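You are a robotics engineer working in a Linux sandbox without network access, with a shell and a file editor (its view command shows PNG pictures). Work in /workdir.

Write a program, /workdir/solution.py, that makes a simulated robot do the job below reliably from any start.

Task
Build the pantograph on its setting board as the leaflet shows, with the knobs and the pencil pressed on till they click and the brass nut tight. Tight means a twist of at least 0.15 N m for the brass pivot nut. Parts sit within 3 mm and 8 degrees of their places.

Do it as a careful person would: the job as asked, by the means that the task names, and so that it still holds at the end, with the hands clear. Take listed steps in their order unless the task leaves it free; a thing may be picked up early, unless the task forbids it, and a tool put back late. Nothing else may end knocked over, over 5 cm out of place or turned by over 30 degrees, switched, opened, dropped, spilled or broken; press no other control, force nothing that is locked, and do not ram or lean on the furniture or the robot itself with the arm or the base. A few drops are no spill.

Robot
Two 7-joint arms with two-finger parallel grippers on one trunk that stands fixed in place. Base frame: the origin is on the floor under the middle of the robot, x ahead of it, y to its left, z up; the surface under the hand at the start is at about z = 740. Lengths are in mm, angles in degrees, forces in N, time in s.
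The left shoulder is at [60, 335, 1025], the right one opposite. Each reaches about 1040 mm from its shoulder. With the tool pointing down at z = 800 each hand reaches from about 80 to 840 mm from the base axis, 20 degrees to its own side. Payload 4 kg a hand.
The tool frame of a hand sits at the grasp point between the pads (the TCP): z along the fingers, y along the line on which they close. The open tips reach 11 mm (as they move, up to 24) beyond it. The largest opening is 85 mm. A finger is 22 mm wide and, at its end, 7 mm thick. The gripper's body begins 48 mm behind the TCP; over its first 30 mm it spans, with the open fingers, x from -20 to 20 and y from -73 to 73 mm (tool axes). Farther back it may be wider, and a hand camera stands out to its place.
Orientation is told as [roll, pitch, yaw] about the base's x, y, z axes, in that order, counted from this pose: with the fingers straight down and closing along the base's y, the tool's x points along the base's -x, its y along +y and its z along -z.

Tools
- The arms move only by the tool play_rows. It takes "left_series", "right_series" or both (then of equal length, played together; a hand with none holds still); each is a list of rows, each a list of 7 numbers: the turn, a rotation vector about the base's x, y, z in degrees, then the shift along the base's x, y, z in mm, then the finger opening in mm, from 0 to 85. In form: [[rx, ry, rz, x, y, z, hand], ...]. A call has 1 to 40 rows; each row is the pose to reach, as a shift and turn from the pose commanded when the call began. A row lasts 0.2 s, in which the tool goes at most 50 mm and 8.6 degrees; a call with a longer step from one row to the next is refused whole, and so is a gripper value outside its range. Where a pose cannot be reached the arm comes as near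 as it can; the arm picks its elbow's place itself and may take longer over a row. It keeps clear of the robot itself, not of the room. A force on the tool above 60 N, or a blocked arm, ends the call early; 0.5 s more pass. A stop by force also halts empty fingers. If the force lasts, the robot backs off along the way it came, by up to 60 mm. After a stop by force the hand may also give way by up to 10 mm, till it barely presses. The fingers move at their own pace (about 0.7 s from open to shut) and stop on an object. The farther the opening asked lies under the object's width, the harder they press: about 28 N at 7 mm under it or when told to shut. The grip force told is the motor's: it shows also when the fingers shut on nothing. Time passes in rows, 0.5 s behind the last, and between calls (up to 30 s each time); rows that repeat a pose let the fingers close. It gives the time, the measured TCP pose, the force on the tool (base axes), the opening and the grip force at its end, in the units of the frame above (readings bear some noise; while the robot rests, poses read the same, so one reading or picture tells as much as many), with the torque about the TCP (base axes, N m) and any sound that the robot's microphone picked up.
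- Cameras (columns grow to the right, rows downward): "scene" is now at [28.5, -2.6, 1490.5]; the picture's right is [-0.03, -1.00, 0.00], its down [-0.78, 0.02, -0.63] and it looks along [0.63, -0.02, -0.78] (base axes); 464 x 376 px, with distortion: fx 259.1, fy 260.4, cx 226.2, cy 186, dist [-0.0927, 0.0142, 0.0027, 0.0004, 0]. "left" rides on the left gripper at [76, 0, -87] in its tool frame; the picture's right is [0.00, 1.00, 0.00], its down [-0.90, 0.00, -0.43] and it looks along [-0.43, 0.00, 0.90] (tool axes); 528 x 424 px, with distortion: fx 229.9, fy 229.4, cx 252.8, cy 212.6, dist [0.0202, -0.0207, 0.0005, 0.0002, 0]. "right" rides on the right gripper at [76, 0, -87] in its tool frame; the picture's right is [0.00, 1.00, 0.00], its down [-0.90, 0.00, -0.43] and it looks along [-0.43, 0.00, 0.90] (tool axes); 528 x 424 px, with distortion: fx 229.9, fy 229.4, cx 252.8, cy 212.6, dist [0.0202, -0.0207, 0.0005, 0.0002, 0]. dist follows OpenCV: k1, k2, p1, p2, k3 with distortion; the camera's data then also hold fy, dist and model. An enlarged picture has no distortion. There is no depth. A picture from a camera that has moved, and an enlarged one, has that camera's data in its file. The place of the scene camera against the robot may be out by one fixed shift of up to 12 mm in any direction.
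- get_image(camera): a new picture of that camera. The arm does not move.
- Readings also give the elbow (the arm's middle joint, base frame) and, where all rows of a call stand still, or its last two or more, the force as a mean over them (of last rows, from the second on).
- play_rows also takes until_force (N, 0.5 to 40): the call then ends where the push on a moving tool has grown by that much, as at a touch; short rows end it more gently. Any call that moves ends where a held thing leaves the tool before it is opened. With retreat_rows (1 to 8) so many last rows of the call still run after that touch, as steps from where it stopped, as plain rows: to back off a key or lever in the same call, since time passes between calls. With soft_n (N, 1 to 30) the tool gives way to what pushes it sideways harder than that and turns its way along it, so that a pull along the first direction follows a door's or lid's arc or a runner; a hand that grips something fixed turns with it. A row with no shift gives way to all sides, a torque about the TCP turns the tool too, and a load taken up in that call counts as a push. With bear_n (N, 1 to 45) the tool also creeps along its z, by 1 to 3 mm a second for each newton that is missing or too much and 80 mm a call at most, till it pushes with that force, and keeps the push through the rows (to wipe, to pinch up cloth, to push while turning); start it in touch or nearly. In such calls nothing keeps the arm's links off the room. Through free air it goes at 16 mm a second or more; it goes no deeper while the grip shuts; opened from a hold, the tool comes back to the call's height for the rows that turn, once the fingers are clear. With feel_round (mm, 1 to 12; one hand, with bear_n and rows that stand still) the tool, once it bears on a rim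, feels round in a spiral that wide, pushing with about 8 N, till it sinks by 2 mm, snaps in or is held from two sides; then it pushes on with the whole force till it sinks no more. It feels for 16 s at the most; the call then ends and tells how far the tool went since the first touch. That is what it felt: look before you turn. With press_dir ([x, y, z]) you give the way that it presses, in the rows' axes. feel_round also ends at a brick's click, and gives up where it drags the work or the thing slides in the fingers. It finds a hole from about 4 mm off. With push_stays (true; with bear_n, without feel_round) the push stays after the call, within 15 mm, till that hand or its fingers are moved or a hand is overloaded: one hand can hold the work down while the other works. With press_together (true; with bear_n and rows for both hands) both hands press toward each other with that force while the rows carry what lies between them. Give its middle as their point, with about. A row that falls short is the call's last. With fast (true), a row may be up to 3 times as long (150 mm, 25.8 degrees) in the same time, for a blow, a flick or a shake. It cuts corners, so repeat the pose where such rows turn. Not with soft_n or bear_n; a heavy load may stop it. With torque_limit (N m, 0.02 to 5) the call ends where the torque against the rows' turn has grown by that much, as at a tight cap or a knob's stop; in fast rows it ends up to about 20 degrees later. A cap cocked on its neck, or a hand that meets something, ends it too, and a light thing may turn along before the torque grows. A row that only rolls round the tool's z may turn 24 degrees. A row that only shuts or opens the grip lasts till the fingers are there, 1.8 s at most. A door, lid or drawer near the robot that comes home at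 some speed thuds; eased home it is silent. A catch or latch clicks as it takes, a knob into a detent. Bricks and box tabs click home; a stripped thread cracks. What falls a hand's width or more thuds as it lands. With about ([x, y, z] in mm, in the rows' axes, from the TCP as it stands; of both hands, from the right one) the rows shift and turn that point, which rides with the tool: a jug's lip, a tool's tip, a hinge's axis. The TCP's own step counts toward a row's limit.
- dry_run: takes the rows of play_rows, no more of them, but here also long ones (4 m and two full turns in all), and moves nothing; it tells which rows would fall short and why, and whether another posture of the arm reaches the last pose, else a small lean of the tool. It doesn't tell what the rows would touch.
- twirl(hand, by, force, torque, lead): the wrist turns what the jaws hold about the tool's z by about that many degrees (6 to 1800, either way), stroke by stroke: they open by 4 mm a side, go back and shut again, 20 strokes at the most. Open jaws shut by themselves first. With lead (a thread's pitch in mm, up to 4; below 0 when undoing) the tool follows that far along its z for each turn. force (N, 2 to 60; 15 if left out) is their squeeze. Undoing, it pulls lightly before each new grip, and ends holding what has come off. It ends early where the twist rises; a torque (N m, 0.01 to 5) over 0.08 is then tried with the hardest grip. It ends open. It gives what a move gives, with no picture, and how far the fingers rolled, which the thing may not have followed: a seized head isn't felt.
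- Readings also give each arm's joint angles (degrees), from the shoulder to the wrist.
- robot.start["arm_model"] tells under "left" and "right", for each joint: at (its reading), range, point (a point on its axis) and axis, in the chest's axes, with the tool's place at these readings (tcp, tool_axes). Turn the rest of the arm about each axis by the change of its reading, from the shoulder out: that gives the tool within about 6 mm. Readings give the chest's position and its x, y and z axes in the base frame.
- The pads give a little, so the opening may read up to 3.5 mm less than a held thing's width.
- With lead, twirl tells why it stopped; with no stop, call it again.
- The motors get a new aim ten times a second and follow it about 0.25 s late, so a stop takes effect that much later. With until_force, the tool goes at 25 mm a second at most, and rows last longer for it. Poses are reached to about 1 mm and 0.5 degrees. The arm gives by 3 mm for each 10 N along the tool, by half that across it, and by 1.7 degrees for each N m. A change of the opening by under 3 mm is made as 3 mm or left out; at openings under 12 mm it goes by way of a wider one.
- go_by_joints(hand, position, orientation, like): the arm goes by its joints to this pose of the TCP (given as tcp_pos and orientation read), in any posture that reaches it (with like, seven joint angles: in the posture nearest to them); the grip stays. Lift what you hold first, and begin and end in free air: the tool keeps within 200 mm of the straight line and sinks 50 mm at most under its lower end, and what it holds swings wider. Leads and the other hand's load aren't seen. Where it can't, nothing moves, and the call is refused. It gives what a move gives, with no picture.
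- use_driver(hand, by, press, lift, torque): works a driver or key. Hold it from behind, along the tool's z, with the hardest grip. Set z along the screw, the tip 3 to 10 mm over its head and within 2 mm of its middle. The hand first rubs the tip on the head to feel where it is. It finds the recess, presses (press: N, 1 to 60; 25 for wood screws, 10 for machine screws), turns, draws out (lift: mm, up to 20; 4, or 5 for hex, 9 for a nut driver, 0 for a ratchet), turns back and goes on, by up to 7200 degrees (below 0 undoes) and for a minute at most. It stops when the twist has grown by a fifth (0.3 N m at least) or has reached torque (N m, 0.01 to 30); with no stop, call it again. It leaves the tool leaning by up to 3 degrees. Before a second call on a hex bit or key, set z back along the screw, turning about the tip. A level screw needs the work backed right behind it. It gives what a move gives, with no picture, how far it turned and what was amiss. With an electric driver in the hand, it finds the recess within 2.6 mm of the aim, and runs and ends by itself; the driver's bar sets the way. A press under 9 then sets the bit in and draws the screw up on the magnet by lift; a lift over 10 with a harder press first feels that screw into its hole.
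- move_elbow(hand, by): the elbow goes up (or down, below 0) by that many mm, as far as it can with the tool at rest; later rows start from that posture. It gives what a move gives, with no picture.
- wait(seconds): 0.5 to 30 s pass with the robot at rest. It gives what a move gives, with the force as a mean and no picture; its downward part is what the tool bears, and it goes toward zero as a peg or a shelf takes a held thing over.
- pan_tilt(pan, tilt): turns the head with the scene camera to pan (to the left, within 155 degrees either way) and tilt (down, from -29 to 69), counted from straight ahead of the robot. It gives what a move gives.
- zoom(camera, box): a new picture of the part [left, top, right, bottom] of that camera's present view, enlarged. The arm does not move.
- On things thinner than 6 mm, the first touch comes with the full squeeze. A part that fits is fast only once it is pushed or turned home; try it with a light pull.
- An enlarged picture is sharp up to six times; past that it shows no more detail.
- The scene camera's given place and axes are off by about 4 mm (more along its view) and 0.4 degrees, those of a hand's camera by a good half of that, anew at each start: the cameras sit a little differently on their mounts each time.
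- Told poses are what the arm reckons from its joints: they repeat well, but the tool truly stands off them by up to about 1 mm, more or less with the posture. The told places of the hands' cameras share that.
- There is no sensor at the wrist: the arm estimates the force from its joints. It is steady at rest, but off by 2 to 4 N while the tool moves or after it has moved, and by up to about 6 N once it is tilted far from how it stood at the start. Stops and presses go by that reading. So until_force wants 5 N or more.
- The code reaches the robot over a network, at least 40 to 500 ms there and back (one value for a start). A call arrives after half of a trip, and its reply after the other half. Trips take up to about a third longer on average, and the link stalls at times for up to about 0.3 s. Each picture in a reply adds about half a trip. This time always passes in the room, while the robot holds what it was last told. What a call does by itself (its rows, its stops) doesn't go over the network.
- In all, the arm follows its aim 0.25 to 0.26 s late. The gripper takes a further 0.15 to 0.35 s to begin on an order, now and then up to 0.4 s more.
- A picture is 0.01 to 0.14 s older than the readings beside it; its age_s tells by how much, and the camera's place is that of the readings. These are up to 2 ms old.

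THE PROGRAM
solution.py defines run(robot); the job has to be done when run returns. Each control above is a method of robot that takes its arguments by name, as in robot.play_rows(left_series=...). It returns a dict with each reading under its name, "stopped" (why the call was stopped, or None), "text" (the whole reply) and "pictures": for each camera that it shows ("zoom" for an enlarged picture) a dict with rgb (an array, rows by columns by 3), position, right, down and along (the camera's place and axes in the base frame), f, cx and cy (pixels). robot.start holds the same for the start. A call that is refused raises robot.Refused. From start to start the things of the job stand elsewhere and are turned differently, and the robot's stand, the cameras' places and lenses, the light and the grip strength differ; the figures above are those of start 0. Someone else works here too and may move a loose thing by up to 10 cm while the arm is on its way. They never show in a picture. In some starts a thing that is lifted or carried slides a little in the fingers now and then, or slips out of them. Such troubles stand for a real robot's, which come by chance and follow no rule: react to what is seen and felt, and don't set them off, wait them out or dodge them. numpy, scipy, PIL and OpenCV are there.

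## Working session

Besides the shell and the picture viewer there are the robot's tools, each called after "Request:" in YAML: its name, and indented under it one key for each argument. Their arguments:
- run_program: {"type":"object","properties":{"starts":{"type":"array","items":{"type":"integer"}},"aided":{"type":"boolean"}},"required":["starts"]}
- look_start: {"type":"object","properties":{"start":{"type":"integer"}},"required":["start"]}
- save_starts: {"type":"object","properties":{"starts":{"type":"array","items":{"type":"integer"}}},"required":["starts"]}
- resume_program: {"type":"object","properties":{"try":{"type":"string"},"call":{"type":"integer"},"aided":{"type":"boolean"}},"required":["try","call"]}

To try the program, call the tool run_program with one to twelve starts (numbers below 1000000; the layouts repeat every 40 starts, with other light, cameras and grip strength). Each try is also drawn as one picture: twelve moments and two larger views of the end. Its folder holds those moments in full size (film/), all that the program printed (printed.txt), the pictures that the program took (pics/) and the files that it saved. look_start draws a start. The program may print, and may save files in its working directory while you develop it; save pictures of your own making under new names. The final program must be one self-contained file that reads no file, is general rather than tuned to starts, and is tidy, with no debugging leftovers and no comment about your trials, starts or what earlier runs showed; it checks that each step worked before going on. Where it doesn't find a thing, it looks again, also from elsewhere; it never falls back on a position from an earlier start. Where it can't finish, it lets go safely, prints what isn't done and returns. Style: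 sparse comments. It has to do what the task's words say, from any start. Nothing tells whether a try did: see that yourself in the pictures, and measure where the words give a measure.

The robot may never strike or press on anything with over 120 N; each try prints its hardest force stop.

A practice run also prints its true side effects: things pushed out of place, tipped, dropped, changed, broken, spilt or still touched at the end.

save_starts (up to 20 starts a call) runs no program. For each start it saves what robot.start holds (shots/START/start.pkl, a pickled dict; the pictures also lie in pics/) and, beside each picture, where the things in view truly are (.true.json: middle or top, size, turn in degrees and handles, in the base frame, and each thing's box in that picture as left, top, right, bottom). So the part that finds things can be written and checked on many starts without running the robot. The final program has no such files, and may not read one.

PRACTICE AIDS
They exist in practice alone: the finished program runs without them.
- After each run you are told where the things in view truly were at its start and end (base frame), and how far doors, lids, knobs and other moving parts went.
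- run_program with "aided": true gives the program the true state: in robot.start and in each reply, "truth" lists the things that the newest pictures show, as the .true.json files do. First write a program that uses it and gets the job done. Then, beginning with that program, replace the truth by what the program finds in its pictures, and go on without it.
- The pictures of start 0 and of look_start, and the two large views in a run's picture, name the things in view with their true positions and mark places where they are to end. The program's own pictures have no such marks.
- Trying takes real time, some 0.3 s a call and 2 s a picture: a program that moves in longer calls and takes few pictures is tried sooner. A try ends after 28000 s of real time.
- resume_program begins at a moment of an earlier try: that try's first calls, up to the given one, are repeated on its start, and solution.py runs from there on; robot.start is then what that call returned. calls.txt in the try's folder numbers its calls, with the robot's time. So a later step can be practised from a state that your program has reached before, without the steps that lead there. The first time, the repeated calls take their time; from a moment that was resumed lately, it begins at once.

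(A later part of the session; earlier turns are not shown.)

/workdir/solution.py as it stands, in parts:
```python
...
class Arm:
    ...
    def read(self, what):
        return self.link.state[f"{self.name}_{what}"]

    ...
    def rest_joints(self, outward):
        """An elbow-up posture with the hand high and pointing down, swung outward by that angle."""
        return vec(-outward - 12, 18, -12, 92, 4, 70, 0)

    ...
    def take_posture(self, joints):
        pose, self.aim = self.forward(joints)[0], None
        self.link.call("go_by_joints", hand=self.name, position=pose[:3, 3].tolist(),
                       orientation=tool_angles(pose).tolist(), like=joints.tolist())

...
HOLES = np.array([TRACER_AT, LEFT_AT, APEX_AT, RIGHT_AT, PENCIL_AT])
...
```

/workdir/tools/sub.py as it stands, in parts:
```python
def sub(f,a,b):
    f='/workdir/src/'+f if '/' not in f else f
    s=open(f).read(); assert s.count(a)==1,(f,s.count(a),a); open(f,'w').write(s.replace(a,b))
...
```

```bash
cd /workdir && cat src/60_cell.py && cat src/90_main.py && cat tools/build.sh
```

```text
def eye_pose(arm, target, distance, sideways, lean, ahead, twist=0):
    """A tool pose with the camera at that distance from the target, so many degrees to its side and beyond it."""
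    bearing = turn(UP, heading(target - arm.shoulder))
    axes = turn(bearing[:, 1], -lean) @ tool_axes(arm.easy_yaw(target) + twist)
    eye = target + distance * bearing @ unit(vec(np.tan(np.radians(ahead)), np.tan(np.radians(sideways)), 1))
    return frame(axes, eye - axes @ CAMERA_AT)


class Cell:
    """The robot and what it knows of the table. One arm works at a time while the other is parked."""

    PARKED = 45

    def __init__(self, robot):
        self.link = Link(robot)
        self.arms = [Arm(self.link, name) for name in ("left", "right")]
        self.scene = Camera(self.link, "scene")
        self.bare = Ground()
        self.parts, self.hints, self.doubtful, self.failures, self.missing = [], [], [], [], []
        self.head = self.leaflet = self.working = self.held = self.grip = None
        self.vain_looks = 0

    @property
    def holding(self):
        return self.held is not None and self.working.width > 2.5

    @property
    def patient(self):
        """Whether searching is still worth while."""
        return self.vain_looks < 70

    def forget(self, part):
        """Gives up the part's pose, keeping it as a hint where to look first."""
        if part in self.parts:
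            self.parts.remove(part)
            self.hints.append((part.shape, part.pose))
            self.failures.append(part.at)

    def lacks(self, shape):
        return sum(part.shape is shape for part in self.parts) < KIT[shape]

    def ground(self, without=None):
        return self.bare.under([part for part in self.parts if part is not (without or self.held)])

    def way(self, arm, goal, opening=None):
        load = [apply(self.grip, self.held.shape.skin[::5])] if self.held else []
        openings = [arm.width, max(arm.opening, arm.width) if opening is None else opening]
        return route(arm, self.ground(), arm.pose, goal, openings, *load)

    def rest(self, arm, outward=0):
        """Takes the hand up and away, and the arm back to its elbow-up posture."""
        joints = arm.rest_joints(outward)
        pose = arm.base @ arm.forward(joints)[0]
        inward = unit((arm.shoulder - arm.pose[:3, 3]) * (1, 1, 0))
        rise = max(170 - arm.pose[2, 3], 0) * UP
        for goal in (pose, shifted(arm.pose, rise + 90 * inward), shifted(arm.pose, rise)):
            try:
                way = self.way(arm, goal)
                if arm.predict(way) is not None:
                    arm.move(*way)
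                    break
            except Trouble:
                note("rest:", _why())  # DEV
                continue
        if np.abs(arm.joints - joints).max() > 20:
            arm.take_posture(joints)

    def park(self):
        if self.working:
            self.rest(self.working, self.PARKED)
        self.working = None

    def use(self, arm):
        if self.working is not arm:
            self.park()
            self.working = arm

    def go(self, arm, goal, opening=None, then=()):
        """Moves to the goal clear of everything, in a posture from which the later poses can be reached too."""
        self.use(arm)
        way = self.way(arm, goal, opening)
        if arm.predict(way + list(then)) is None or arm.drifted() and self.held is None:
            note("reset", arm.joints)  # DEV
            self.rest(arm)
            way = self.way(arm, goal, opening)
            if arm.predict(way) is None:
                raise Trouble(f"the {arm.name} arm does not reach there")
        if opening is not None and len(way) > 1 and arm.pose[2, 3] < way[0][2, 3]:
            arm.move(way.pop(0))
        arm.move(*way, opening=opening)

    def scene_view(self, points):
        return self.scene.shoot(self.scene.base @ self.head, points)

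    def locate_board(self):
        for arm in self.arms:
            arm.take_posture(arm.rest_joints(self.PARKED))
        for tilt in (52, 46, 58):
            self.link.call("pan_tilt", pan=0, tilt=tilt)
            self.head = Camera.told(self.link.call("get_image", camera="scene")["pictures"]["scene"])
            view = self.scene_view(np.array([(x, y, BOARD_TOP) for x in (400, 880) for y in (-360, 360)]))
            score, board = find_board(view, vec(640, 0, BOARD_TOP), 220, np.arange(-25, 25.1))
            if score > 0.55:
                return self.move_frame(board)
        raise Trouble("the setting board does not show")

    def move_frame(self, board):
        for camera in [self.scene] + [arm.camera for arm in self.arms]:
            camera.base = inverse(board) @ camera.base
        for arm in self.arms:
            arm.aim = None

    def follow_board(self):
        """Measures the board's outline from the head. If it has shifted, the world frame goes along."""
        self.park()
        view, foot = self.scene_view(around(np.zeros(3), 290)), vec(-120, 0, 0)
        keep("board", [view])  # DEV
        seen = find_sheet(view, BOARD, foot, (90, 90))
        board = np.eye(4) if seen is None else seen @ frame(at=-foot)
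        if np.abs(apply(board, HOLES) - HOLES).max() > 1.5:
            note("BOARD MOVED", board[:2, 3], heading(board[:3, 0]))  # DEV
            self.move_frame(board)
            self.leaflet = None if self.leaflet is None else inverse(board) @ self.leaflet
            self.bare = Ground(self.leaflet)
            for part in [part for part in self.parts if part.step is None]:
                self.forget(part)

    def calibrate(self):
        self.locate_board()
        holes = np.vstack([around(hole, 30) for hole in HOLES])
        overview = self.scene_view(holes)
        behind = self.scene_view(np.array([(x, y, z) for x, z in ((140, TABLE), (400, 250)) for y in (-330, 330)]))
        for arm in self.arms[::-1]:
            views, offsets = [], []
            for sideways, lean, ahead, twist in ((20, 20, 0, 0), (-20, 20, -5, 0), (0, 20, -10, -75),
                                                 (0, 45, -25, 0), (0, 20, -10, 75)):
                pose = eye_pose(arm, vec(5, -30, 0), 280, sideways * arm.side, lean, ahead, twist * arm.side)
                try:
                    self.go(arm, pose, opening=85)
                    views.append(arm.shoot(holes))
                    offsets.append(arm.offset_in(views[-1]))
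                except Trouble:
                    note("cal view:", _why())  # DEV
                    continue
            calibrate(arm.camera, views, 2.5, [20, 20, 1.5, 2])
            arm.offset, arm.aim = np.mean(offsets, 0), None
            note("  offset", arm.offset, np.std(offsets, 0), "board", inverse(arm.base)[:3, 3])  # DEV
            keep("cal", views)  # DEV
        self.scene.base = self.arms[0].camera.base
        calibrate(self.scene, [overview], 8, [0.1, 0.1, 0.1, 0.02])
        self.scene.place(behind)
        keep("leaflet", [behind])  # DEV
        self.leaflet = find_sheet(behind, LEAFLET, vec(195, 0, TABLE), (30, 120))
        self.bare = Ground(self.leaflet)

    def views_of(self, at, radius):
        """Two pictures of a place by the hand that gets there best, from either side."""
        ground, choices = self.ground(), []
        for arm in self.arms:
            pair = []
            for side in (-1, 1):
                options = []
                for sideways, lean in itertools.product((24, 13, 35), (0, 10, 20, 30, 40)):
                    pose = eye_pose(arm, at, 240 + radius / 2, side * sideways, lean, 12 - lean)
                    price = arm.strain(pose) + lean / 20 + abs(sideways - 24) / 8
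                    options.append((price + 3 * ground.squeeze(pose, [85]), pose))
                pair.append(min(options, key=lambda option: option[0]))
            price = pair[0][0] + pair[1][0] - 2.0 * (arm is self.working) - arm.side * at[1] / 100
            choices.append((price, arm, [pose for _, pose in pair]))
        price, arm, poses = min(choices, key=lambda choice: choice[0])
        if not np.isfinite(price):
            raise Trouble("no hand gets a view of that place")
        views = []
        for pose in sorted(poses, key=lambda p: np.linalg.norm((p - arm.pose)[:3, 3])):
            self.go(arm, pose, opening=85)
            views.append(arm.shoot(around(at, radius)))
        return views


# A part begins to engage `travel` mm above its pose, and stops `rest` mm above it until it is made fast.
Step = collections.namedtuple("Step", "name shape pose travel rest slant marks")
HOLE = Turned([(HOLE_RADIUS, 0), (HOLE_RADIUS, 0.01)])


def standing(shape, at, bottom):
    return frame(at=at + (bottom + shape.half) * UP)


def spanning(start, end, bottom):
    return level_pose(*((start + end) / 2 + (bottom + 4) * UP), heading(end - start))


def pin(at, bottom, top):
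    """What shows of a pin or screw, as (shape, pose)."""
    shape = Turned([(3, 0), (3, top - bottom - 1.5), (1.6, top - bottom)])
    return shape, standing(shape, at, bottom)


def leaflet_steps():
    joints = (("apex", APEX_AT), ("left", LEFT_AT), ("right", RIGHT_AT), ("tracer", TRACER_AT))
    steps = []
    for name, at in joints:
        shape = TRACER if name == "tracer" else GLIDE
        steps.append(Step(f"the {NAMES[shape]} in the {name} hole", shape, standing(shape, at, -13), 13, 0, 45,
                          [(HOLE, frame(at=at))]))
    for name, shape, start, end, bottom in (("the plain long bar", LONG_BAR, PIVOT_AT, APEX_AT, 12),
                                            ("the lower short bar", SHORT_BAR, TRACER_AT, RIGHT_AT, 12),
                                            ("the upper short bar", SHORT_BAR, TRACER_AT, LEFT_AT, 20),
                                            ("the pencil bar", PENCIL_BAR, PENCIL_AT, APEX_AT, 20)):
        steps.append(Step(name, shape, spanning(start, end, bottom), PIN_TOP - bottom, 0, 30, []))
    for name, at in joints:
        steps.append(Step(f"the knob on the {name} pin", KNOB, standing(KNOB, at, 28), PIN_TOP - 28, 1.2, 30,
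                          [pin(at, 28, PIN_TOP)]))
    steps.append(Step("the brass nut", NUT, standing(NUT, PIVOT_AT, 20), 8, 5.3, 0, [pin(PIVOT_AT, 20, 28)]))
    steps.append(Step("the pencil", PENCIL, standing(PENCIL, PENCIL_AT, -13.4), 53.4, 1.2, 45,
                      [(SOCKET, standing(SOCKET, PENCIL_AT, 28))]))
    return steps


def sits_at(step, pose):
    off = (pose - step.pose)[:3, 3]
    turned = min(angle(spun[:3, 0], step.pose[:3, 0]) for spun in pose @ step.shape.spins)
    return (np.linalg.norm(off[:2]) < 3.5 and -4 < off[2] < step.rest + 3.5 and angle(pose[:3, 2], UP) < 9
            and (isinstance(step.shape, Turned) or turned < 4))


def part_at(cell, step):
    """The part that sits in a step's place, or None."""
    for part in cell.parts:
        if part.shape is step.shape and part.step is None and sits_at(step, part.pose):
            rise = np.clip((part.pose - step.pose)[2, 3], 0, step.rest) * (step.shape is NUT)
            part.step, part.pose = step, shifted(step.pose, rise * UP)
        if part.step is step:
            return part
    return None


def level_gap(first, second):
    """How far apart two parts, or a part and a step's place, are when seen from above."""
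    a, b = (apply(thing.pose, thing.shape.skin[::7])[:, :2] for thing in (first, second))
    return np.linalg.norm(a[:, None] - b, axis=-1).min()


def choose(cell, step, doubt):
    """The next move toward a step, as (part, plan, whether it mounts the part); no plan if it cannot be taken."""
    loose = sorted((part for part in cell.parts if part.step is None), key=lambda p: p.tilt - 200 * p.moves)
    in_the_way = [part for part in loose if part.at[2] > 0 and level_gap(part, step) < 22]
    wanted = in_the_way or [part for part in loose if part.shape is step.shape]
    seats = step.pose @ step.shape.spins
    plans = [(part, best_plan(cell.arms, cell.ground(part), part, seats, np.zeros(len(seats)), step.slant, doubt))
             for part in wanted if all(other.shape is step.shape for other in wanted)]
    direct = min(((part, plan) for part, plan in plans if plan), default=None,
                 key=lambda option: option[1].price - 20 * option[0].moves)
    if direct and direct[1].price - 20 * direct[0].moves < 17 + doubt:
        return *direct, True
    beside = [part for part in loose if part not in wanted and part.moves < 2
              and any(np.linalg.norm(apply(part.pose, part.shape.skin) - p.at, axis=1).min() < 55 for p in wanted)]
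    for part in wanted + ([] if direct else beside):
        goal = step.pose[:3, 3] if part.shape is NUT else part.at
        fitter, ground = min(cell.arms, key=lambda arm: np.linalg.norm(arm.shoulder - goal)), cell.ground(part)
        poses, prices = resting_places(fitter, ground.under([Part(step.shape, step.pose)]), part)
        if part in beside:
            prices = np.where(np.linalg.norm(poses[:, :3, 3] - part.at, axis=1) > 40, prices, np.inf)
        elif part.shape is PENCIL_BAR and part.tilt > 135:
            poses, prices = map(np.concatenate, zip((poses, prices), places_to_hand_over()))
        plan = best_plan(cell.arms, ground, part, poses, prices, doubt=doubt + excess(part.moves, 1))
        if plan:
            return part, plan, False
    return (*direct, True) if direct else (wanted[doubt % len(wanted)], None, False)


def transfer(cell, part, plan, step=None):
    """Takes a part and mounts it as the step asks, or sets it down. Tells whether it then shows as mounted."""
    note("==", step.name if step else NAMES[part.shape], "mount" if step else "move", plan.arm.name, "price", plan.price, "part", part.at, part.tilt, "pick", tool_angles(plan.pick), "place", tool_angles(plan.place), "to", plan.target[:3, 3], angle(plan.target[:3, 2], UP), "w", plan.width, np.array(plan.opening), (inverse(part.pose) @ plan.pick)[:3, 3])  # DEV
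    try:
        pick(cell, part, plan)
        if step is None:
            set_down(cell, hand_over(cell, plan) if plan.target[2, 3] > 100 else plan)
            return False
        _sabotage(cell, plan, step)  # DEV
        seat(cell, plan, step)
    except Trouble:
        note("FAILED", _why())  # DEV
        if cell.held or cell.working is plan.arm:
            recover(cell, plan._replace(arm=cell.working))
        raise
    seen = glance(cell, plan.arm, part, np.eye(6))
    return seen is not None and sits_at(step, seen) and sits_at(step, part.pose)


def advance(cell, step, doubt):
    """Makes one move toward a step: mounts its part, or brings a part to where or as it is easier to take."""
    part, plan, mounts = choose(cell, step, doubt)
    try:
        if plan is None:
            drag(cell, part, doubt + part.moves)
        elif transfer(cell, part, plan, step if mounts else None):
            return
    except Trouble:
        cell.forget(part)
        raise
    cell.parts.remove(part)
    again = examine(cell, part.shape, part.pose)
    if again:
        again.moves = part.moves + (not mounts)
    if mounts and not part_at(cell, step):
        raise Trouble(f"the {NAMES[step.shape]} does not stay in its place")


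def fasten(cell, part, clicks):
    """Presses or screws a part home if it needs that."""
    try:
        if part.shape is NUT:
            tight, part.pose = tighten(cell, part), part.step.pose
            if not tight or glance(cell, cell.working, part, LEVEL) is None:
                raise Trouble("the brass nut is not tight on the bar")
        if part.shape in (KNOB, PENCIL) and not any(press(cell, part, clicks) for _ in range(2)):
            print(f"No click was heard from {part.step.name}, though it was pressed down twice.")
    except Trouble:
        cell.working.back_off(50)
        cell.forget(part)
        raise
    part.fast = True


def inspect(cell):
    """Looks over the uppermost parts of the work, and tells whether all of them are still in their places."""
    uppermost = [part for part in cell.parts if part.fast
                 and not any(other.at[2] > part.at[2] and level_gap(other, part) < 4 for other in cell.parts)]
    views, sound = uppermost and cell.views_of(vec(-5, 0, 20), 170), True
    for part in uppermost:
        among = [view.among(cell.ground(part)) for view in views]
        seen = refine(among, part.shape, part.pose, freedom=LEVEL_AND_YAW)
        note("inspect", part.step.name, (seen - part.pose)[:3, 3], match(among, part.shape, seen, 0.5))  # DEV
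        if match(among, part.shape, seen, 0.5) < 0.35 or not sits_at(part.step, seen):
            cell.parts.remove(part)
            examine(cell, part.shape, part.pose)
            again = part_at(cell, part.step)
            if again:
                again.fast = True
            sound &= again is not None
    return sound


def carry_out(cell, step):
    """Works at a step till it is done, or till a mishap turns out to have undone an earlier one."""
    clicks, troubles, shaken = cell.link.clicks, 0, False
    for _ in range(24):
        try:
            _shove(cell, step)  # DEV
            if shaken:
                cell.follow_board()
            survey(cell, step.shape)
            if all(part.step not in (None, step) for part in cell.parts if part.shape is step.shape):
                accept_doubtful(cell, step.shape)
            if shaken and not inspect(cell):
                return None
            part, shaken = part_at(cell, step), False
            if part:
                return fasten(cell, part, clicks)
            advance(cell, step, troubles)
        except Trouble:
            note("TROUBLE", _why())  # DEV
            cell.hints.insert(0, (step.shape, step.pose))
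            troubles, shaken = troubles + 1, True
            if troubles == 10:
                raise
    raise Trouble(f"the {NAMES[step.shape]} could not be brought to its place")


def run(robot):
    cell, steps = Cell(robot), leaflet_steps()
    if _DEV["bars"]: steps = steps[:8]  # DEV

    def undone():
        return [step for step in steps if not any(part.step is step and part.fast for part in cell.parts)]

    try:
        cell.calibrate()
        examine(cell, PENCIL, IN_HOLDER)
        survey(cell)
        for _ in range(2 * len(steps)):
            carry_out(cell, undone()[0])
            if not undone():
                cell.follow_board()
                if inspect(cell):
                    break
    except Trouble as why:
        print(f"Stopped: {why}.")
    try:
        cell.park()
    except Trouble as why:
        print(f"The arm could not be parked: {why}.")
    if undone():
        print("Not done:", "; ".join(step.name for step in undone()) + ".")
#!/bin/bash
# build.sh [dev|final] [extra file replacing the main module]
cd /workdir
if [ -n "$2" ]; then files="$(ls src/[0-8]*.py) $2"; else files="$(ls src/[0-9]*.py)"; fi
if [ "$1" = final ]; then cat $files | grep -v '# DEV$' > solution.py; else cat $files > solution.py; fi
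python3 -m py_compile solution.py && wc -l solution.py
```

```bash
cd /workdir && cat src/40_arm.py
```

```text
class Trouble(Exception):
    """A step did not go as planned."""


TOOL_DOWN = np.diag([-1.0, 1.0, -1.0])
CAMERA_AT = vec(76, 0, -87)
WRIST_AT = vec(0, 0, -310)


def tool_axes(yaw, pitch=0.0, roll=0.0):
    return Rotation.from_euler("xyz", [roll, pitch, yaw], degrees=True).as_matrix() @ TOOL_DOWN


def tool_angles(pose):
    return Rotation.from_matrix(pose[:3, :3] @ TOOL_DOWN).as_euler("xyz", degrees=True)


def tip_of(opening):
    """How far the fingertips stand beyond the TCP."""
    return np.sqrt(57.15 ** 2 - (opening / 2 - 4.9) ** 2) - 32.6


def finger_boxes(opening):
    """Low and high corners of the boxes that make up the fingers, in the tool frame."""
    gap, tip = opening / 2, tip_of(opening)
    finger = [((-11, gap, tip - 38), (11, gap + 7.5, tip)),
              ((-8, gap, tip - 44), (8, gap + 12, tip - 10)),
              ((-8, gap, tip - 44), (8, gap + 17, tip - 22)),
              ((-15, gap, tip - 66), (15, gap + 30, tip - 38))]
    return np.array(finger + [((a[0], -b[1], a[2]), (b[0], -a[1], b[2])) for a, b in finger], float)


HAND_BOXES = np.array([((-20, -73, -110), (20, 73, -48)),
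                       ((-42, -42, -340), (42, 42, -78)),
                       ((56, -20, -122), (100, 20, -74)),
                       ((0, -48, -185), (82, 48, -135))], float)


def behind_gripper(points, eye, opening):
    """Which points of the tool frame the gripper hides from the eye."""
    boxes = np.vstack([finger_boxes(opening), HAND_BOXES[:1]]) + np.array([[-0.6], [0.6]])
    sight = (points - eye)[..., None, None, :]
    reach = (boxes - eye) / np.where(np.abs(sight) < 1e-9, 1e-9, sight)
    enter, leave = reach.min(-2).max(-1), reach.max(-2).min(-1)
    return ((enter < leave) & (enter < 1) & (leave > 0)).any(-1)


def around(centre, radius):
    return centre + radius * np.vstack([circle(12), UP, -UP])


class Link:
    """The connection to the robot, with its newest readings."""

    def __init__(self, robot):
        self.robot = robot
        self.state, self.clicks = dict(robot.start), 0
        _LOG["link"] = self  # DEV

    def call(self, name, **arguments):
        _t = __import__("time").time()  # DEV
        try:
            reply = getattr(self.robot, name)(**arguments)
        except self.robot.Refused as why:
            raise Trouble(f"{name} was refused: {why}") from why
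        self.state.update(reply)
        self.clicks += any(sound in str(reply.get("heard")) for sound in ("snap", "click"))
        _LOG["n"] = _LOG.get("n", 0) + 1  # DEV
        _LOG.setdefault("real", {}).setdefault(name, []).append(__import__("time").time() - _t)  # DEV
        _extra = {k: v for k, v in reply.items() if k not in _LOG.setdefault("keys", set(self.robot.start)) and not any(w in k for w in ("joints allow", "taken", "times; it", "mean force", "stopped in row", "stops so far"))}  # DEV
        if _extra or reply.get("stopped"): note("  >", name, (reply.get("stopped") or "").split("; the commanded")[0].replace("the force on the tool changed by as much as was asked", "touch"), _extra or "")  # DEV
        return reply


class Camera:
    """One of the robot's cameras, with the correction of its mount and the place of the base in the world."""

    def __init__(self, link, name):
        self.link, self.name = link, name
        self.lens = link.robot.start["pictures"][name]
        self.size = vec(*self.lens["rgb"].shape[1::-1])
        self.error, self.base = np.zeros(6), np.eye(4)

    @staticmethod
    def told(picture):
        return frame(np.array([picture["right"], picture["down"], picture["along"]]).T, picture["position"])

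    def correction(self):
        return frame(cv2.Rodrigues(np.radians(self.error[3:]))[0], self.error[:3])

    def place(self, view):
        view.place(self.base @ view.told @ self.correction())

    def shoot(self, pose, points, hidden=lambda points: np.False_):
        """An enlarged picture of the points, as far as they are in view from this pose of the camera."""
        q = apply(inverse(pose), points)
        flat = np.clip(q[:, :2] / np.maximum(q[:, 2:], 1), -1.3, 1.3)
        r2 = (flat ** 2).sum(1, keepdims=True)
        k1, k2 = self.lens.get("dist", (0, 0))[:2]
        pixels = vec(self.lens["cx"], self.lens["cy"]) + self.lens["f"] * flat * (1 + k1 * r2 + k2 * r2 ** 2)
        low, high = np.clip(pixels.min(0), 0, self.size), np.clip(pixels.max(0), 0, self.size)
        half = self.size * np.clip(((high - low) / self.size).max(), 1 / 6, 1) / 2
        middle = np.clip((low + high) / 2, half, self.size - half)
        box = np.r_[middle - half, middle + half].round(2).tolist()
        picture = self.link.call("zoom", camera=self.name, box=box)["pictures"]["zoom"]
        view = View(picture["rgb"], picture["f"], vec(picture["cx"], picture["cy"]), hidden)
        view.told = self.told(picture)
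        self.place(view)
        return view


class Arm:
    """One arm. All poses are in the world frame, which is the setting board's once that is found."""

    def __init__(self, link, name):
        self.link, self.name = link, name
        self.side = 1 if name == "left" else -1
        start = link.robot.start
        model = start["arm_model"][name]
        chest = frame(np.array(start["chest axes"]).T, start["chest position"])
        self.zero = np.array(model["at"], float)
        self.limits = np.array(model["range"], float).T
        self.pivots = apply(chest, model["point"])
        self.spindles = unit(np.array(model["axis"]) @ chest[:3, :3].T)
        self.zero_tool = chest @ frame(np.array(model["tool_axes"]).T, model["tcp"])
        self.camera, self.offset = Camera(link, name), np.zeros(3)
        self.mount = frame((inverse(self.pose) @ Camera.told(self.camera.lens))[:3, :3], CAMERA_AT)
        self.opening = float(np.clip(self.width, 0, 85))
        self.aim = None

    def read(self, what):
        return self.link.state[f"{self.name}_{what}"]

    @property
    def base(self):
        return self.camera.base @ frame(at=self.offset)

    @property
    def pose(self):
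        roll, pitch, yaw = self.read("orientation")
        return self.base @ frame(tool_axes(yaw, pitch, roll), self.read("tcp_pos"))

    @property
    def joints(self):
        return np.array(self.read("joint angles"), float)

    @property
    def width(self):
        return float(self.read("gripper_width"))

    force = property(lambda self: self.base[:3, :3] @ np.array(self.read("ft_force"), float))  # DEV
    @property
    def shoulder(self):
        return apply(self.base, self.pivots[1])

    def easy_yaw(self, point):
        """The yaw at which the wrist is mid-range; the camera is then on the far side."""
        return heading(point - self.shoulder) + 172 * self.side

    def strain(self, poses):
        """A rough price for holding the tool at each pose; infinite out of reach."""
        wrist = poses[..., :3, :3] @ WRIST_AT + poses[..., :3, 3] - self.shoulder
        stretch, outward = np.linalg.norm(wrist, axis=-1), unit(wrist)
        sag = np.arccos(np.clip((stretch ** 2 + 314 ** 2 - 421 ** 2) / (2 * 314 * stretch), -1, 1))[..., None]
        forearm = outward * np.cos(sag) - unit(UP - outward[..., 2:] * outward) * np.sin(sag)
        bend = angle(forearm, poses[..., :3, 2])
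        twist = np.abs(wrap(heading(-poses[..., :3, 0]) - self.easy_yaw(poses[..., :3, 3])))
        price = (excess(stretch, 660) / 20 + excess(30, bend) / 8 + excess(bend, 95) / 5
                 + (twist / 90) ** 2 + excess(twist, 135) / 5)
        return np.where((stretch > 275) & (stretch < 722), price, np.inf)

    def forward(self, joints):
        """The tool's pose in the base frame and the Jacobian at these joint angles."""
        axes, shift, pivots, spindles = np.eye(3), np.zeros(3), np.empty((7, 3)), np.empty((7, 3))
        for i, change in enumerate(np.radians(joints - self.zero)):
            pivots[i], spindles[i] = axes @ self.pivots[i] + shift, axes @ self.spindles[i]
            step = cv2.Rodrigues(spindles[i] * change)[0]
            axes, shift = step @ axes, step @ (shift - pivots[i]) + pivots[i]
        pose = frame(axes, shift) @ self.zero_tool
        return pose, np.vstack([cross(spindles, pose[:3, 3] - pivots).T, 300 * spindles.T])

    def between(self, start, goal, speed=45.0, spin=8.0):
        """Poses from start to goal, turning the way round that the wrist allows."""
        ends = []
        for pose in (start, goal):
            angles, easy = tool_angles(pose), self.easy_yaw(pose[:3, 3])
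            ends.append(np.r_[pose[:3, 3], angles[:2], easy + wrap(angles[2] - easy)])
        change = ends[1] - ends[0]
        swing = np.hypot(np.linalg.norm(change[3:]), np.sqrt(abs(change[3] * change[5])))
        count = int(np.ceil(max(np.linalg.norm(change[:3]) / speed, swing / spin, 1)))
        steps = ends[0] + np.arange(1, count + 1)[:, None] / count * change
        axes = Rotation.from_euler("xyz", steps[:, 3:], degrees=True).as_matrix() @ TOOL_DOWN
        return [frame(a, s[:3]) for a, s in zip(axes, steps)]

    def predict(self, goals, joints=None):
        """The joint angles after following the goals by least joint motion, or None if that fails."""
        joints = self.joints if joints is None else joints
        low = np.minimum(self.limits[0] + vec(5, 5, 5, 14, 5, 5, 5), joints - 1)
        high = np.maximum(self.limits[1] - 5, joints + 1)
        pose, jacobian = self.forward(joints)
        to_base = inverse(self.base)
        for goal in goals:
            for aim in self.between(self.base @ pose, goal):
                aim = to_base @ aim
                for _ in range(6):
                    spin = cv2.Rodrigues(aim[:3, :3] @ pose[:3, :3].T)[0][:, 0]
                    miss = np.concatenate([aim[:3, 3] - pose[:3, 3], 300 * spin])
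                    if np.linalg.norm(miss) < 2:
                        break
                    step = jacobian.T @ np.linalg.solve(jacobian @ jacobian.T + 100 * np.eye(6), miss)
                    joints = joints + np.degrees(step)
                    pose, jacobian = self.forward(joints)
                else:
                    return None
                if (joints < low).any() or (joints > high).any():
                    return None
        return joints

    def play(self, poses, opening=None, **options):
        if opening is not None:
            self.opening = float(np.clip(opening, 0, 85))
        here, axes = self.pose, self.base[:3, :3]
        # Rows count from the commanded pose. Making up half of a small miss converges without hunting.
        if self.aim is not None:
            here = (here + self.aim) / 2 if np.abs(self.aim - here).max() < 1.8 else self.aim
        rows = [[*(turn_of(p[:3, :3] @ here[:3, :3].T) @ axes).tolist(),
                 *((p[:3, 3] - here[:3, 3]) @ axes).tolist(), self.opening] for p in poses]
        reply = self.link.call("play_rows", **{f"{self.name}_series": rows}, **options)
        self.aim = None if reply["stopped"] or "out of reach" in reply["text"] else poses[-1]
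        return reply

    def stay(self, rows=1):
        self.link.call("play_rows", **{f"{self.name}_series": [[0] * 6 + [self.opening]] * rows})

    def move(self, *goals, opening=None, speed=45.0, spin=8.0):
        """Moves through the goals with a short halt at each."""
        poses = []
        for start, goal in zip((self.pose,) + goals, goals):
            upright = np.linalg.norm((goal - start)[:2, 3]) < 10
            poses += self.between(start, goal, min(speed, 28) if upright else speed, spin) + [goal]
        while poses:
            far = [np.linalg.norm(turn_of(p[:3, :3] @ self.pose[:3, :3].T)) > 160 for p in poses[:40]]
            count = max(far.index(True), 1) if any(far) else 40
            stopped = self.play(poses[:count], opening)["stopped"]
            if stopped:
                raise Trouble(f"the {self.name} arm was stopped: {stopped}")
            miss, poses = inverse(poses[:count][-1]) @ self.pose, poses[count:]
            if np.linalg.norm(miss[:3, 3]) > 6 or np.linalg.norm(turn_of(miss[:3, :3])) > 3:
                self.aim = None
                raise Trouble(f"the {self.name} arm fell short")

    def feel(self, goal, force, speed=5.0, **options):
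        """Moves slowly toward the goal until something pushes back with that force."""
        speed = max(speed, np.linalg.norm((goal - self.pose)[:3, 3]) / 39)
        return self.play(self.between(self.pose, goal, speed), until_force=force, **options)

    def bear(self, force, shift=np.zeros(3), **options):
        """Pushes straight down with that force, while the tool stands or goes slowly by that shift."""
        axes, self.aim = self.base[:3, :3], None
        steps = np.linspace(0, 1, 8 + int(np.linalg.norm(shift) / 3))
        rows = [[0, 0, 0, *(step * shift @ axes).tolist(), self.opening] for step in steps]
        self.link.call("play_rows", **{f"{self.name}_series": rows}, bear_n=force, press_dir=(-UP @ axes).tolist(),
                       **options)

    def twirl(self, degrees):
        reply = self.link.call("twirl", hand=self.name, by=degrees, force=20, torque=0.25, lead=1.0)
        self.aim, self.opening = None, self.width
        note("  twirled", self.pose[:3, 3], self.width)  # DEV
        return reply

    def back_off(self, height):
        """Lifts the tool as far as it goes, whatever was commanded before."""
        self.aim = None
        self.play(self.between(self.pose, shifted(self.pose, height * UP), 20))
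        self.aim = None

    def fingers(self, opening):
        self.opening = float(np.clip(opening, 0, 85))
        self.stay()

    def rest_joints(self, outward):
        """An elbow-up posture with the hand high and pointing down, swung outward by that angle."""
        return vec(-outward - 12, 18, -12, 92, 4, 70, 0)

    def drifted(self):
        """Whether the elbow has wandered far from its place above the line from shoulder to wrist."""
        line = unit(apply(self.pose, WRIST_AT) - self.shoulder)
        elbow = apply(self.base, self.read("elbow")) - self.shoulder
        return angle(elbow - (elbow @ line) * line, UP - line[2] * line) > 45 or abs(self.joints[4]) > 110

    def take_posture(self, joints):
        pose, self.aim = self.forward(joints)[0], None
        self.link.call("go_by_joints", hand=self.name, position=pose[:3, 3].tolist(),
                       orientation=tool_angles(pose).tolist(), like=joints.tolist())

    def offset_in(self, view):
        """How far the tool's place as the camera tells it lies from the arm's own reading."""
        return (view.told @ inverse(self.mount))[:3, 3] - self.read("tcp_pos")

    def shoot(self, points):
        mount, to_tool = self.mount @ self.camera.correction(), inverse(self.pose)
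        opening = max(self.width, 0.0)
        view = self.camera.shoot(self.pose @ mount, points,
                                 lambda p: behind_gripper(apply(to_tool, p), mount[:3, 3], opening))
        view.tool, view.opening = self.pose, self.width  # DEV
        return view
```

```bash
cd /workdir && cat src/80_handle.py
```

```text
def outline_points(shape, pose, margin):
    points = apply(pose, shape.skin[::7])
    return np.vstack([points + step for step in around(np.zeros(3), margin)])


def glance(cell, arm, part, freedom):
    """The part's pose by one picture from where the hand is, or None if it is not near its known pose."""
    view = arm.shoot(outline_points(part.shape, part.pose, 8)).among(cell.ground(part))
    seen = refine([view], part.shape, part.pose, freedom=freedom)
    score = match([view], part.shape, seen)
    note("glance", (seen - part.pose)[:3, 3], turn_of(seen[:3, :3] @ part.pose[:3, :3].T), "score", score)  # DEV
    keep("hover", [view], shape=NAMES[part.shape], guess=part.pose, pose=seen, score=score)  # DEV
    return seen if score > 0.4 else None


def pick(cell, part, plan):
    """Checks that the part is still there, and takes it."""
    arm, shape = plan.arm, part.shape
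    onward = carry_poses(arm, cell.ground(part), part, plan.pick, plan.place, plan.width)
    cell.go(arm, shifted(plan.pick, HOVER * UP), opening=max(plan.opening[0], 45), then=onward)
    round_and_upright = isinstance(shape, Turned) and abs(part.tilt - 90) > 80
    seen = glance(cell, arm, part, LEVEL if round_and_upright else LEVEL_AND_YAW)
    if seen is None:
        raise Trouble(f"the {NAMES[shape]} has moved")
    tool, part.pose = seen @ inverse(part.pose) @ plan.pick, seen
    arm.move(shifted(tool, min(2 * shape.half, 30) * UP), opening=plan.opening[0])
    if arm.feel(tool, 9)["stopped"] and (arm.pose - tool)[2, 3] > 2:
        raise Trouble(f"the fingers met something at the {NAMES[shape]}")
    if np.linalg.norm((arm.pose - tool)[:3, 3]) > 1.2:
        arm.move(tool)
    arm.fingers(0)
    note("  closed", arm.width, arm.read("grip_force"), (arm.pose - tool)[:3, 3], arm.force)  # DEV
    if not plan.width - 4 < arm.width < plan.width + 2:
        raise Trouble(f"the fingers did not get the {NAMES[shape]}")
    miss = (inverse(arm.pose) @ tool)[:3, 3] * (1, 0, 1)
    cell.held, cell.grip = part, shifted(inverse(plan.place) @ plan.target, miss)


def sight_in_hand(cell, also=()):
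    """Measures how the held part sits between the fingers, by a picture that shows these points too."""
    arm, shape = cell.working, cell.held.shape
    if not cell.holding:
        raise Trouble(f"the {NAMES[shape]} has slipped out")
    guess, axes = arm.pose @ cell.grip, arm.pose[:3, :3]
    view = arm.shoot(np.vstack([outline_points(shape, guess, 10), *also]))
    turns = axes[:, 1:] if isinstance(shape, Bar) else axes[:, 1:2] if shape in (KNOB, NUT) else axes
    freedom = np.block([[axes, np.zeros(turns.shape)], [np.zeros((3, 3)), turns]])

    def fit(start):
        pose = refine([view], shape, start, (1.2, 0.9, 0.6, 0.4, 0.3, 0.2, 0.2, 0.2), freedom)
        return match([view], shape, pose, 0.2), pose

    score, pose = fit(guess)
    slides = box_of_shifts(14, 0, 14) @ axes.T
    swings = [frame(turn(axes[:, 1], a) @ guess[:3, :3], guess[:3, 3])
              for a in np.arange(-16, 16.1) * min(5, 100 / shape.reach)]
    others = [fit(start) for start in coarse_search([view], shape, swings, slides)[:8]]
    note("in hand", (pose - guess)[:3, 3] @ axes, (turn_of(pose[:3, :3] @ guess[:3, :3].T) @ axes)[1], "score", score, max(o[0] for o in others), "width", arm.width)  # DEV
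    score, pose = max([(score + 0.06, pose)] + others, key=lambda option: option[0])
    if np.linalg.norm((pose - guess)[:3, 3]) > 2: note("  SLID", (pose - guess)[:3, 3] @ axes, (turn_of(pose[:3, :3] @ guess[:3, :3].T) @ axes)[1])  # DEV
    keep("hand", [view], shape=NAMES[shape], guess=guess, pose=pose, score=score)  # DEV
    if score < 0.33:
        raise Trouble(f"the {NAMES[shape]} does not show in the hand")
    cell.grip = inverse(arm.pose) @ pose
    return view


def offset_of(view, marks):
    """How far the marks of a place show beside where they should be."""
    total, weights = np.zeros(3), 1.0
    for shape, pose in marks:
        seen = refine([view], shape, pose, (1.0, 0.7, 0.5, 0.3, 0.2, 0.2), LEVEL)
        score, shift = match([view], shape, seen, 0.2), (seen - pose)[:3, 3]
        note("  mark", shift, score)  # DEV
        if score > 0.4 and np.linalg.norm(shift) < 2.5:
            weight = (score * view.scale(pose[:3, 3])) ** 2
            total, weights = total + weight * shift, weights + weight
    return total / weights


def tool_for(cell, target, planned):
    """The tool pose, near the planned one, that brings the held part to the target, or None if it has no room."""
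    if isinstance(cell.held.shape, Bar):
        tool = min(target @ cell.held.shape.spins @ inverse(cell.grip), key=lambda t: angle(t[:3, 0], planned[:3, 0]))
    else:
        axis = planned[:3, :3] @ cell.grip[:3, 2]
        axes = turn(cross(axis, target[:3, 2]), angle(axis, target[:3, 2])) @ planned[:3, :3]
        tool = frame(axes, target[:3, 3] - axes @ cell.grip[:3, 3])
    roomy = np.isfinite(cell.ground().squeeze(shifted(tool, 2.5 * UP), [cell.working.width]))
    return tool if roomy and cell.working.predict([tool]) is not None else None


def revised(cell, plan, targets, extras):
    """The plan for a part that sits in the fingers otherwise than was planned."""
    tools = targets @ inverse(cell.grip)
    _, i, opening = best_stance([plan.arm], cell.ground(), tools, extras, plan.arm.width)
    note("  revised", tool_angles(tools[i]), targets[i][:3, 3], angle(targets[i][:3, 2], UP))  # DEV
    return plan._replace(place=tools[i], target=targets[i], opening=(plan.opening[0], opening))


def let_go(cell, opening):
    arm, part = cell.working, cell.held
    part.pose = tidy_pose(part.shape, arm.pose @ cell.grip)
    arm.play([arm.pose])
    arm.fingers(opening)
    cell.held = None
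    if abs(arm.pose[2, 1]) > 0.4:
        # One finger is under the part, and would lift it.
        arm.move(arm.pose @ frame(at=-25 * UP), speed=8)
    arm.back_off(HOVER)


def set_down(cell, plan):
    arm, part = plan.arm, cell.held
    for _ in range(3):
        cell.go(arm, shifted(plan.place, 25 * UP))
        sight_in_hand(cell)
        tool = tool_for(cell, plan.target, plan.place)
        if tool is not None:
            arm.move(shifted(tool, 8 * UP))
            arm.feel(shifted(tool, -0.3 * UP), 6, speed=2)
            note("set down", (arm.pose - tool)[:3, 3], arm.force)  # DEV
            return let_go(cell, plan.opening[1])
        plan = revised(cell, plan, *resting_places(arm, cell.ground(), part))
    raise Trouble(f"the {NAMES[part.shape]} cannot be set down")


def hand_over(cell, plan):
    """Passes the upright bar to the other hand, which takes it from its other face."""
    giver, back = plan.arm, frame(at=-110 * UP)
    taker = idle = next(arm for arm in cell.arms if arm is not giver)
    cell.go(giver, plan.place)
    sight_in_hand(cell)
    pose = giver.pose @ cell.grip
    rise = 50 if (giver.pose - pose)[2, 3] < 25 else -50
    tool = shifted(pose @ rolled(180) @ inverse(cell.grip) @ frame(at=3 * UP), rise * UP)
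    if taker.predict([tool @ back, tool]) is None:
        raise Trouble(f"the {taker.name} arm does not reach the bar")
    try:
        taker.move(tool @ back, opening=50)
        taker.feel(tool, 12, speed=5)
        taker.fingers(0)
        note("  taken", taker.width, (taker.pose - tool)[:3, 3], taker.force, giver.force)  # DEV
        if abs(taker.width - plan.width) > 4:
            raise Trouble("the other hand did not get the bar")
        cell.working, cell.grip, idle = taker, inverse(taker.pose) @ pose, giver
    finally:
        idle.fingers(50)
        idle.move(idle.pose @ back, speed=20)
        cell.rest(idle, cell.PARKED)
    return revised(cell, plan._replace(arm=taker), *places_on_rests(cell.ground(), cell.held.shape))


def seat(cell, plan, step):
    """Lowers the held part into or onto its place and lets go."""
    arm, shape = plan.arm, step.shape
    marks = [outline_points(mark, pose, 4) for mark, pose in step.marks]
    home = step.rest + min(0.3 * (step.travel - step.rest), 2.5)
    engaged = step.travel - max(3, step.travel / 4)
    # Feeling round would swing the pencil in the fingers, so its tip probes along the line of sight instead.
    for attempt, probe in enumerate((0, 3, -3, 5.5, -5.5)):
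        ahead = unit(plan.place[:3, 0] * (1, 1, 0))
        cell.go(arm, shifted(plan.place, (step.travel + 18) * UP - 16 * ahead * bool(step.marks)))
        offset = offset_of(sight_in_hand(cell, marks), step.marks) + probe * ahead * (shape is PENCIL)
        tool = tool_for(cell, shifted(plan.target, offset), plan.place)
        if tool is None:
            plan = revised(cell, plan, step.pose @ shape.spins, 0)
            continue

        def gap():
            return (arm.pose - tool)[2, 3]

        arm.move(shifted(tool, (step.travel + 10) * UP))
        arm.move(shifted(tool, (step.travel + 4) * UP))
        arm.feel(shifted(tool, (step.rest - 3) * UP), 8, speed=3)
        note("  felt", (arm.pose - tool)[:3, 3], arm.force, turn_of(arm.pose[:3, :3] @ tool[:3, :3].T))  # DEV
        last = np.inf
        while home < gap() < last - 1 and cell.holding:
            last = gap()
            arm.bear(8)
            note("  bore", (arm.pose - tool)[:3, 3], arm.force)  # DEV
        if gap() > home and cell.holding and (gap() < engaged - 1 or shape is NUT or attempt and shape is not PENCIL):
            arm.bear(9, feel_round=3.5)
            note("  felt round", (arm.pose - tool)[:3, 3], arm.force, turn_of(arm.pose[:3, :3] @ tool[:3, :3].T))  # DEV
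        if not cell.holding:
            raise Trouble(f"the {NAMES[shape]} has slipped out")
        # What has begun to go on is not lifted again: it would take the work along.
        if shape is NUT:
            arm.twirl(360)
        if shape is NUT or gap() < engaged:
            return let_go(cell, plan.opening[1])
        arm.back_off(12)
    raise Trouble(f"the {NAMES[shape]} does not go into its place")


def touch(cell, arm, tool):
    """Lowers the shut fingertips to a pose until they meet something."""
    cell.go(arm, shifted(tool, 25 * UP), then=[tool])
    arm.fingers(0)
    arm.move(shifted(tool, 9 * UP))
    arm.feel(shifted(tool, -4 * UP), 6, speed=3)


def press(cell, part, clicks):
    """Presses a part home with the shut fingertips, and tells whether more than so many clicks have been heard."""
    top = [part.at + part.shape.half * UP]
    arms = sorted(cell.arms, key=lambda arm: arm is not cell.working)
    try:
        arm, tool = fingertips_on(arms[:1], cell.ground(part), top, [0])
    except Trouble:
        arm, tool = fingertips_on(arms[1:], cell.ground(part), top, [0])
    touch(cell, arm, tool)
    for force in (15, 20, 26, 33):
        arm.bear(force)
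        height = (arm.pose - tool)[2, 3]
        note("  pressed", force, tool_angles(tool), (arm.pose - tool)[:3, 3], arm.force)  # DEV
        if cell.link.clicks > clicks or height < -5:
            break
    arm.back_off(HOVER + force / 2)
    if abs(height) > 4:
        raise Trouble(f"the {NAMES[part.shape]} is not at the right height")
    return cell.link.clicks > clicks


def drag(cell, part, doubt):
    """Slides a part that the fingers have no room to take into the open, under the shut fingertips."""
    arm, tool, shift = best_drag(cell.arms, cell.ground(part), part, doubt)
    note("== drag", NAMES[part.shape], arm.name, part.at, part.tilt, "tool", tool[:3, 3], tool_angles(tool), "by", shift)  # DEV
    touch(cell, arm, tool)
    note("  touched", (arm.pose - tool)[:3, 3], arm.force)  # DEV
    if abs((arm.pose - tool)[2, 3]) < 5:
        arm.bear(7)
        arm.bear(7, shift)
        part.pose = shifted(part.pose, (arm.pose - tool)[:3, 3] * (1, 1, 0))
        note("  dragged", (arm.pose - tool)[:3, 3], arm.force)  # DEV
    arm.back_off(HOVER)


def tighten(cell, part):
    """Screws the nut down, and tells whether it holds the twist."""
    width = 2 * NUT.grips[0][1]
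    tools = part.pose @ NUT.spins @ frame(TOOL_DOWN, (tip_of(width) - 2) * UP)
    arm, i, opening = best_stance(cell.arms, cell.ground(part), tools, 0, width)
    cell.go(arm, shifted(tools[i], 25 * UP), opening=opening, then=[tools[i]])
    if arm.feel(tools[i], 9)["stopped"] and (arm.pose - tools[i])[2, 3] > 2:
        raise Trouble("the fingers met something at the brass nut")
    tight = any(arm.twirl(1080)["stopped"] for _ in range(4)) and arm.twirl(60)["stopped"]
    arm.fingers(opening)
    arm.back_off(HOVER)
    return "torque" in str(tight)


def recover(cell, plan):
    """Leaves the hand empty and clear after a failed move; a part that is still held is set down."""
    arm = cell.working
    if cell.held:
        arm.stay(3)
        note("  recover", arm.pose[:3, 3], arm.width)  # DEV
        cell.held.pose = arm.pose @ cell.grip
    if cell.holding:
        try:
            arm.back_off(20)
            set_down(cell, revised(cell, plan, *resting_places(arm, cell.ground(), cell.held)))
        except Trouble:
            note("recover:", _why())  # DEV
            put_back(cell, plan)
    elif cell.held:
        fall = cell.ground().over(cell.held.at) - 10
        cell.held.pose = shifted(cell.held.pose, -fall * UP)
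    cell.held = None
    arm.fingers(max(arm.width, *plan.opening))
    arm.back_off(50)


def put_back(cell, plan):
    """Lowers what is held where it was taken, or failing that where the hand is."""
    arm = cell.working
    try:
        cell.go(arm, shifted(plan.pick, 30 * UP))
        arm.feel(plan.pick, 6, speed=2)
    except Trouble:
        arm.feel(shifted(arm.pose, (TABLE - arm.pose[2, 3]) * UP), 6)
    cell.held.pose = arm.pose @ cell.grip
```

```bash
cd /workdir && python3 - <<'EOF'
exec(open('tools/sub.py').read())
sub('src/90_main.py', "np.linalg.norm(off[:2]) < 3.5 and", "np.linalg.norm(off[:2]) < 4.5 and")
sub('src/60_cell.py', "HOLES) - HOLES).max() > 1.5:", "HOLES) - HOLES).max() > 1.0:")
sub('src/60_cell.py', """        if np.abs(arm.joints - joints).max() > 20:
            arm.take_posture(joints)
""", """        if np.abs(arm.joints - joints).max() > 20:
            try:
                arm.take_posture(joints)
            except Trouble:
                arm.take_posture(arm.rest_joints(self.PARKED - outward))
                arm.take_posture(joints)
""")
EOF
tools/build.sh final; python3 tools/names.py | grep -v "unused local"; grep -n "DEV\|note(\|keep(\|truth\|_why\|_LOG\|_shove\|_sabotage" solution.py; head -40 solution.py; awk 'length>120' solution.py | wc -l
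```

```text
2062 solution.py
undefined []
unused ['_']
unused methods []
long []
"""Builds the pantograph on its setting board.

The board's holes give the frame and calibrate the cameras. Parts are found by colour and measured by fitting their
edges in close pictures. Each is checked before the grip, in the hand and in its place; a part that has moved or
slipped is looked for again, and turned over first if it cannot be mounted as it lies.
"""
import collections
import copy
import functools
import itertools

import cv2
import numpy as np
from scipy.optimize import least_squares
from scipy.spatial.transform import Rotation

AHEAD, SIDE, UP = np.eye(3)


def vec(*values):
    return np.array(values, float)


def unit(v):
    return v / np.maximum(np.linalg.norm(v, axis=-1, keepdims=True), 1e-12)


def cross(a, b):
    return a[..., [1, 2, 0]] * b[..., [2, 0, 1]] - a[..., [2, 0, 1]] * b[..., [1, 2, 0]]


def turn(axis, degrees):
    return cv2.Rodrigues(unit(np.asarray(axis, float)) * np.radians(degrees))[0]


def turn_of(matrix):
    return Rotation.from_matrix(matrix).as_rotvec(degrees=True)


def angle(a, b):
0
```

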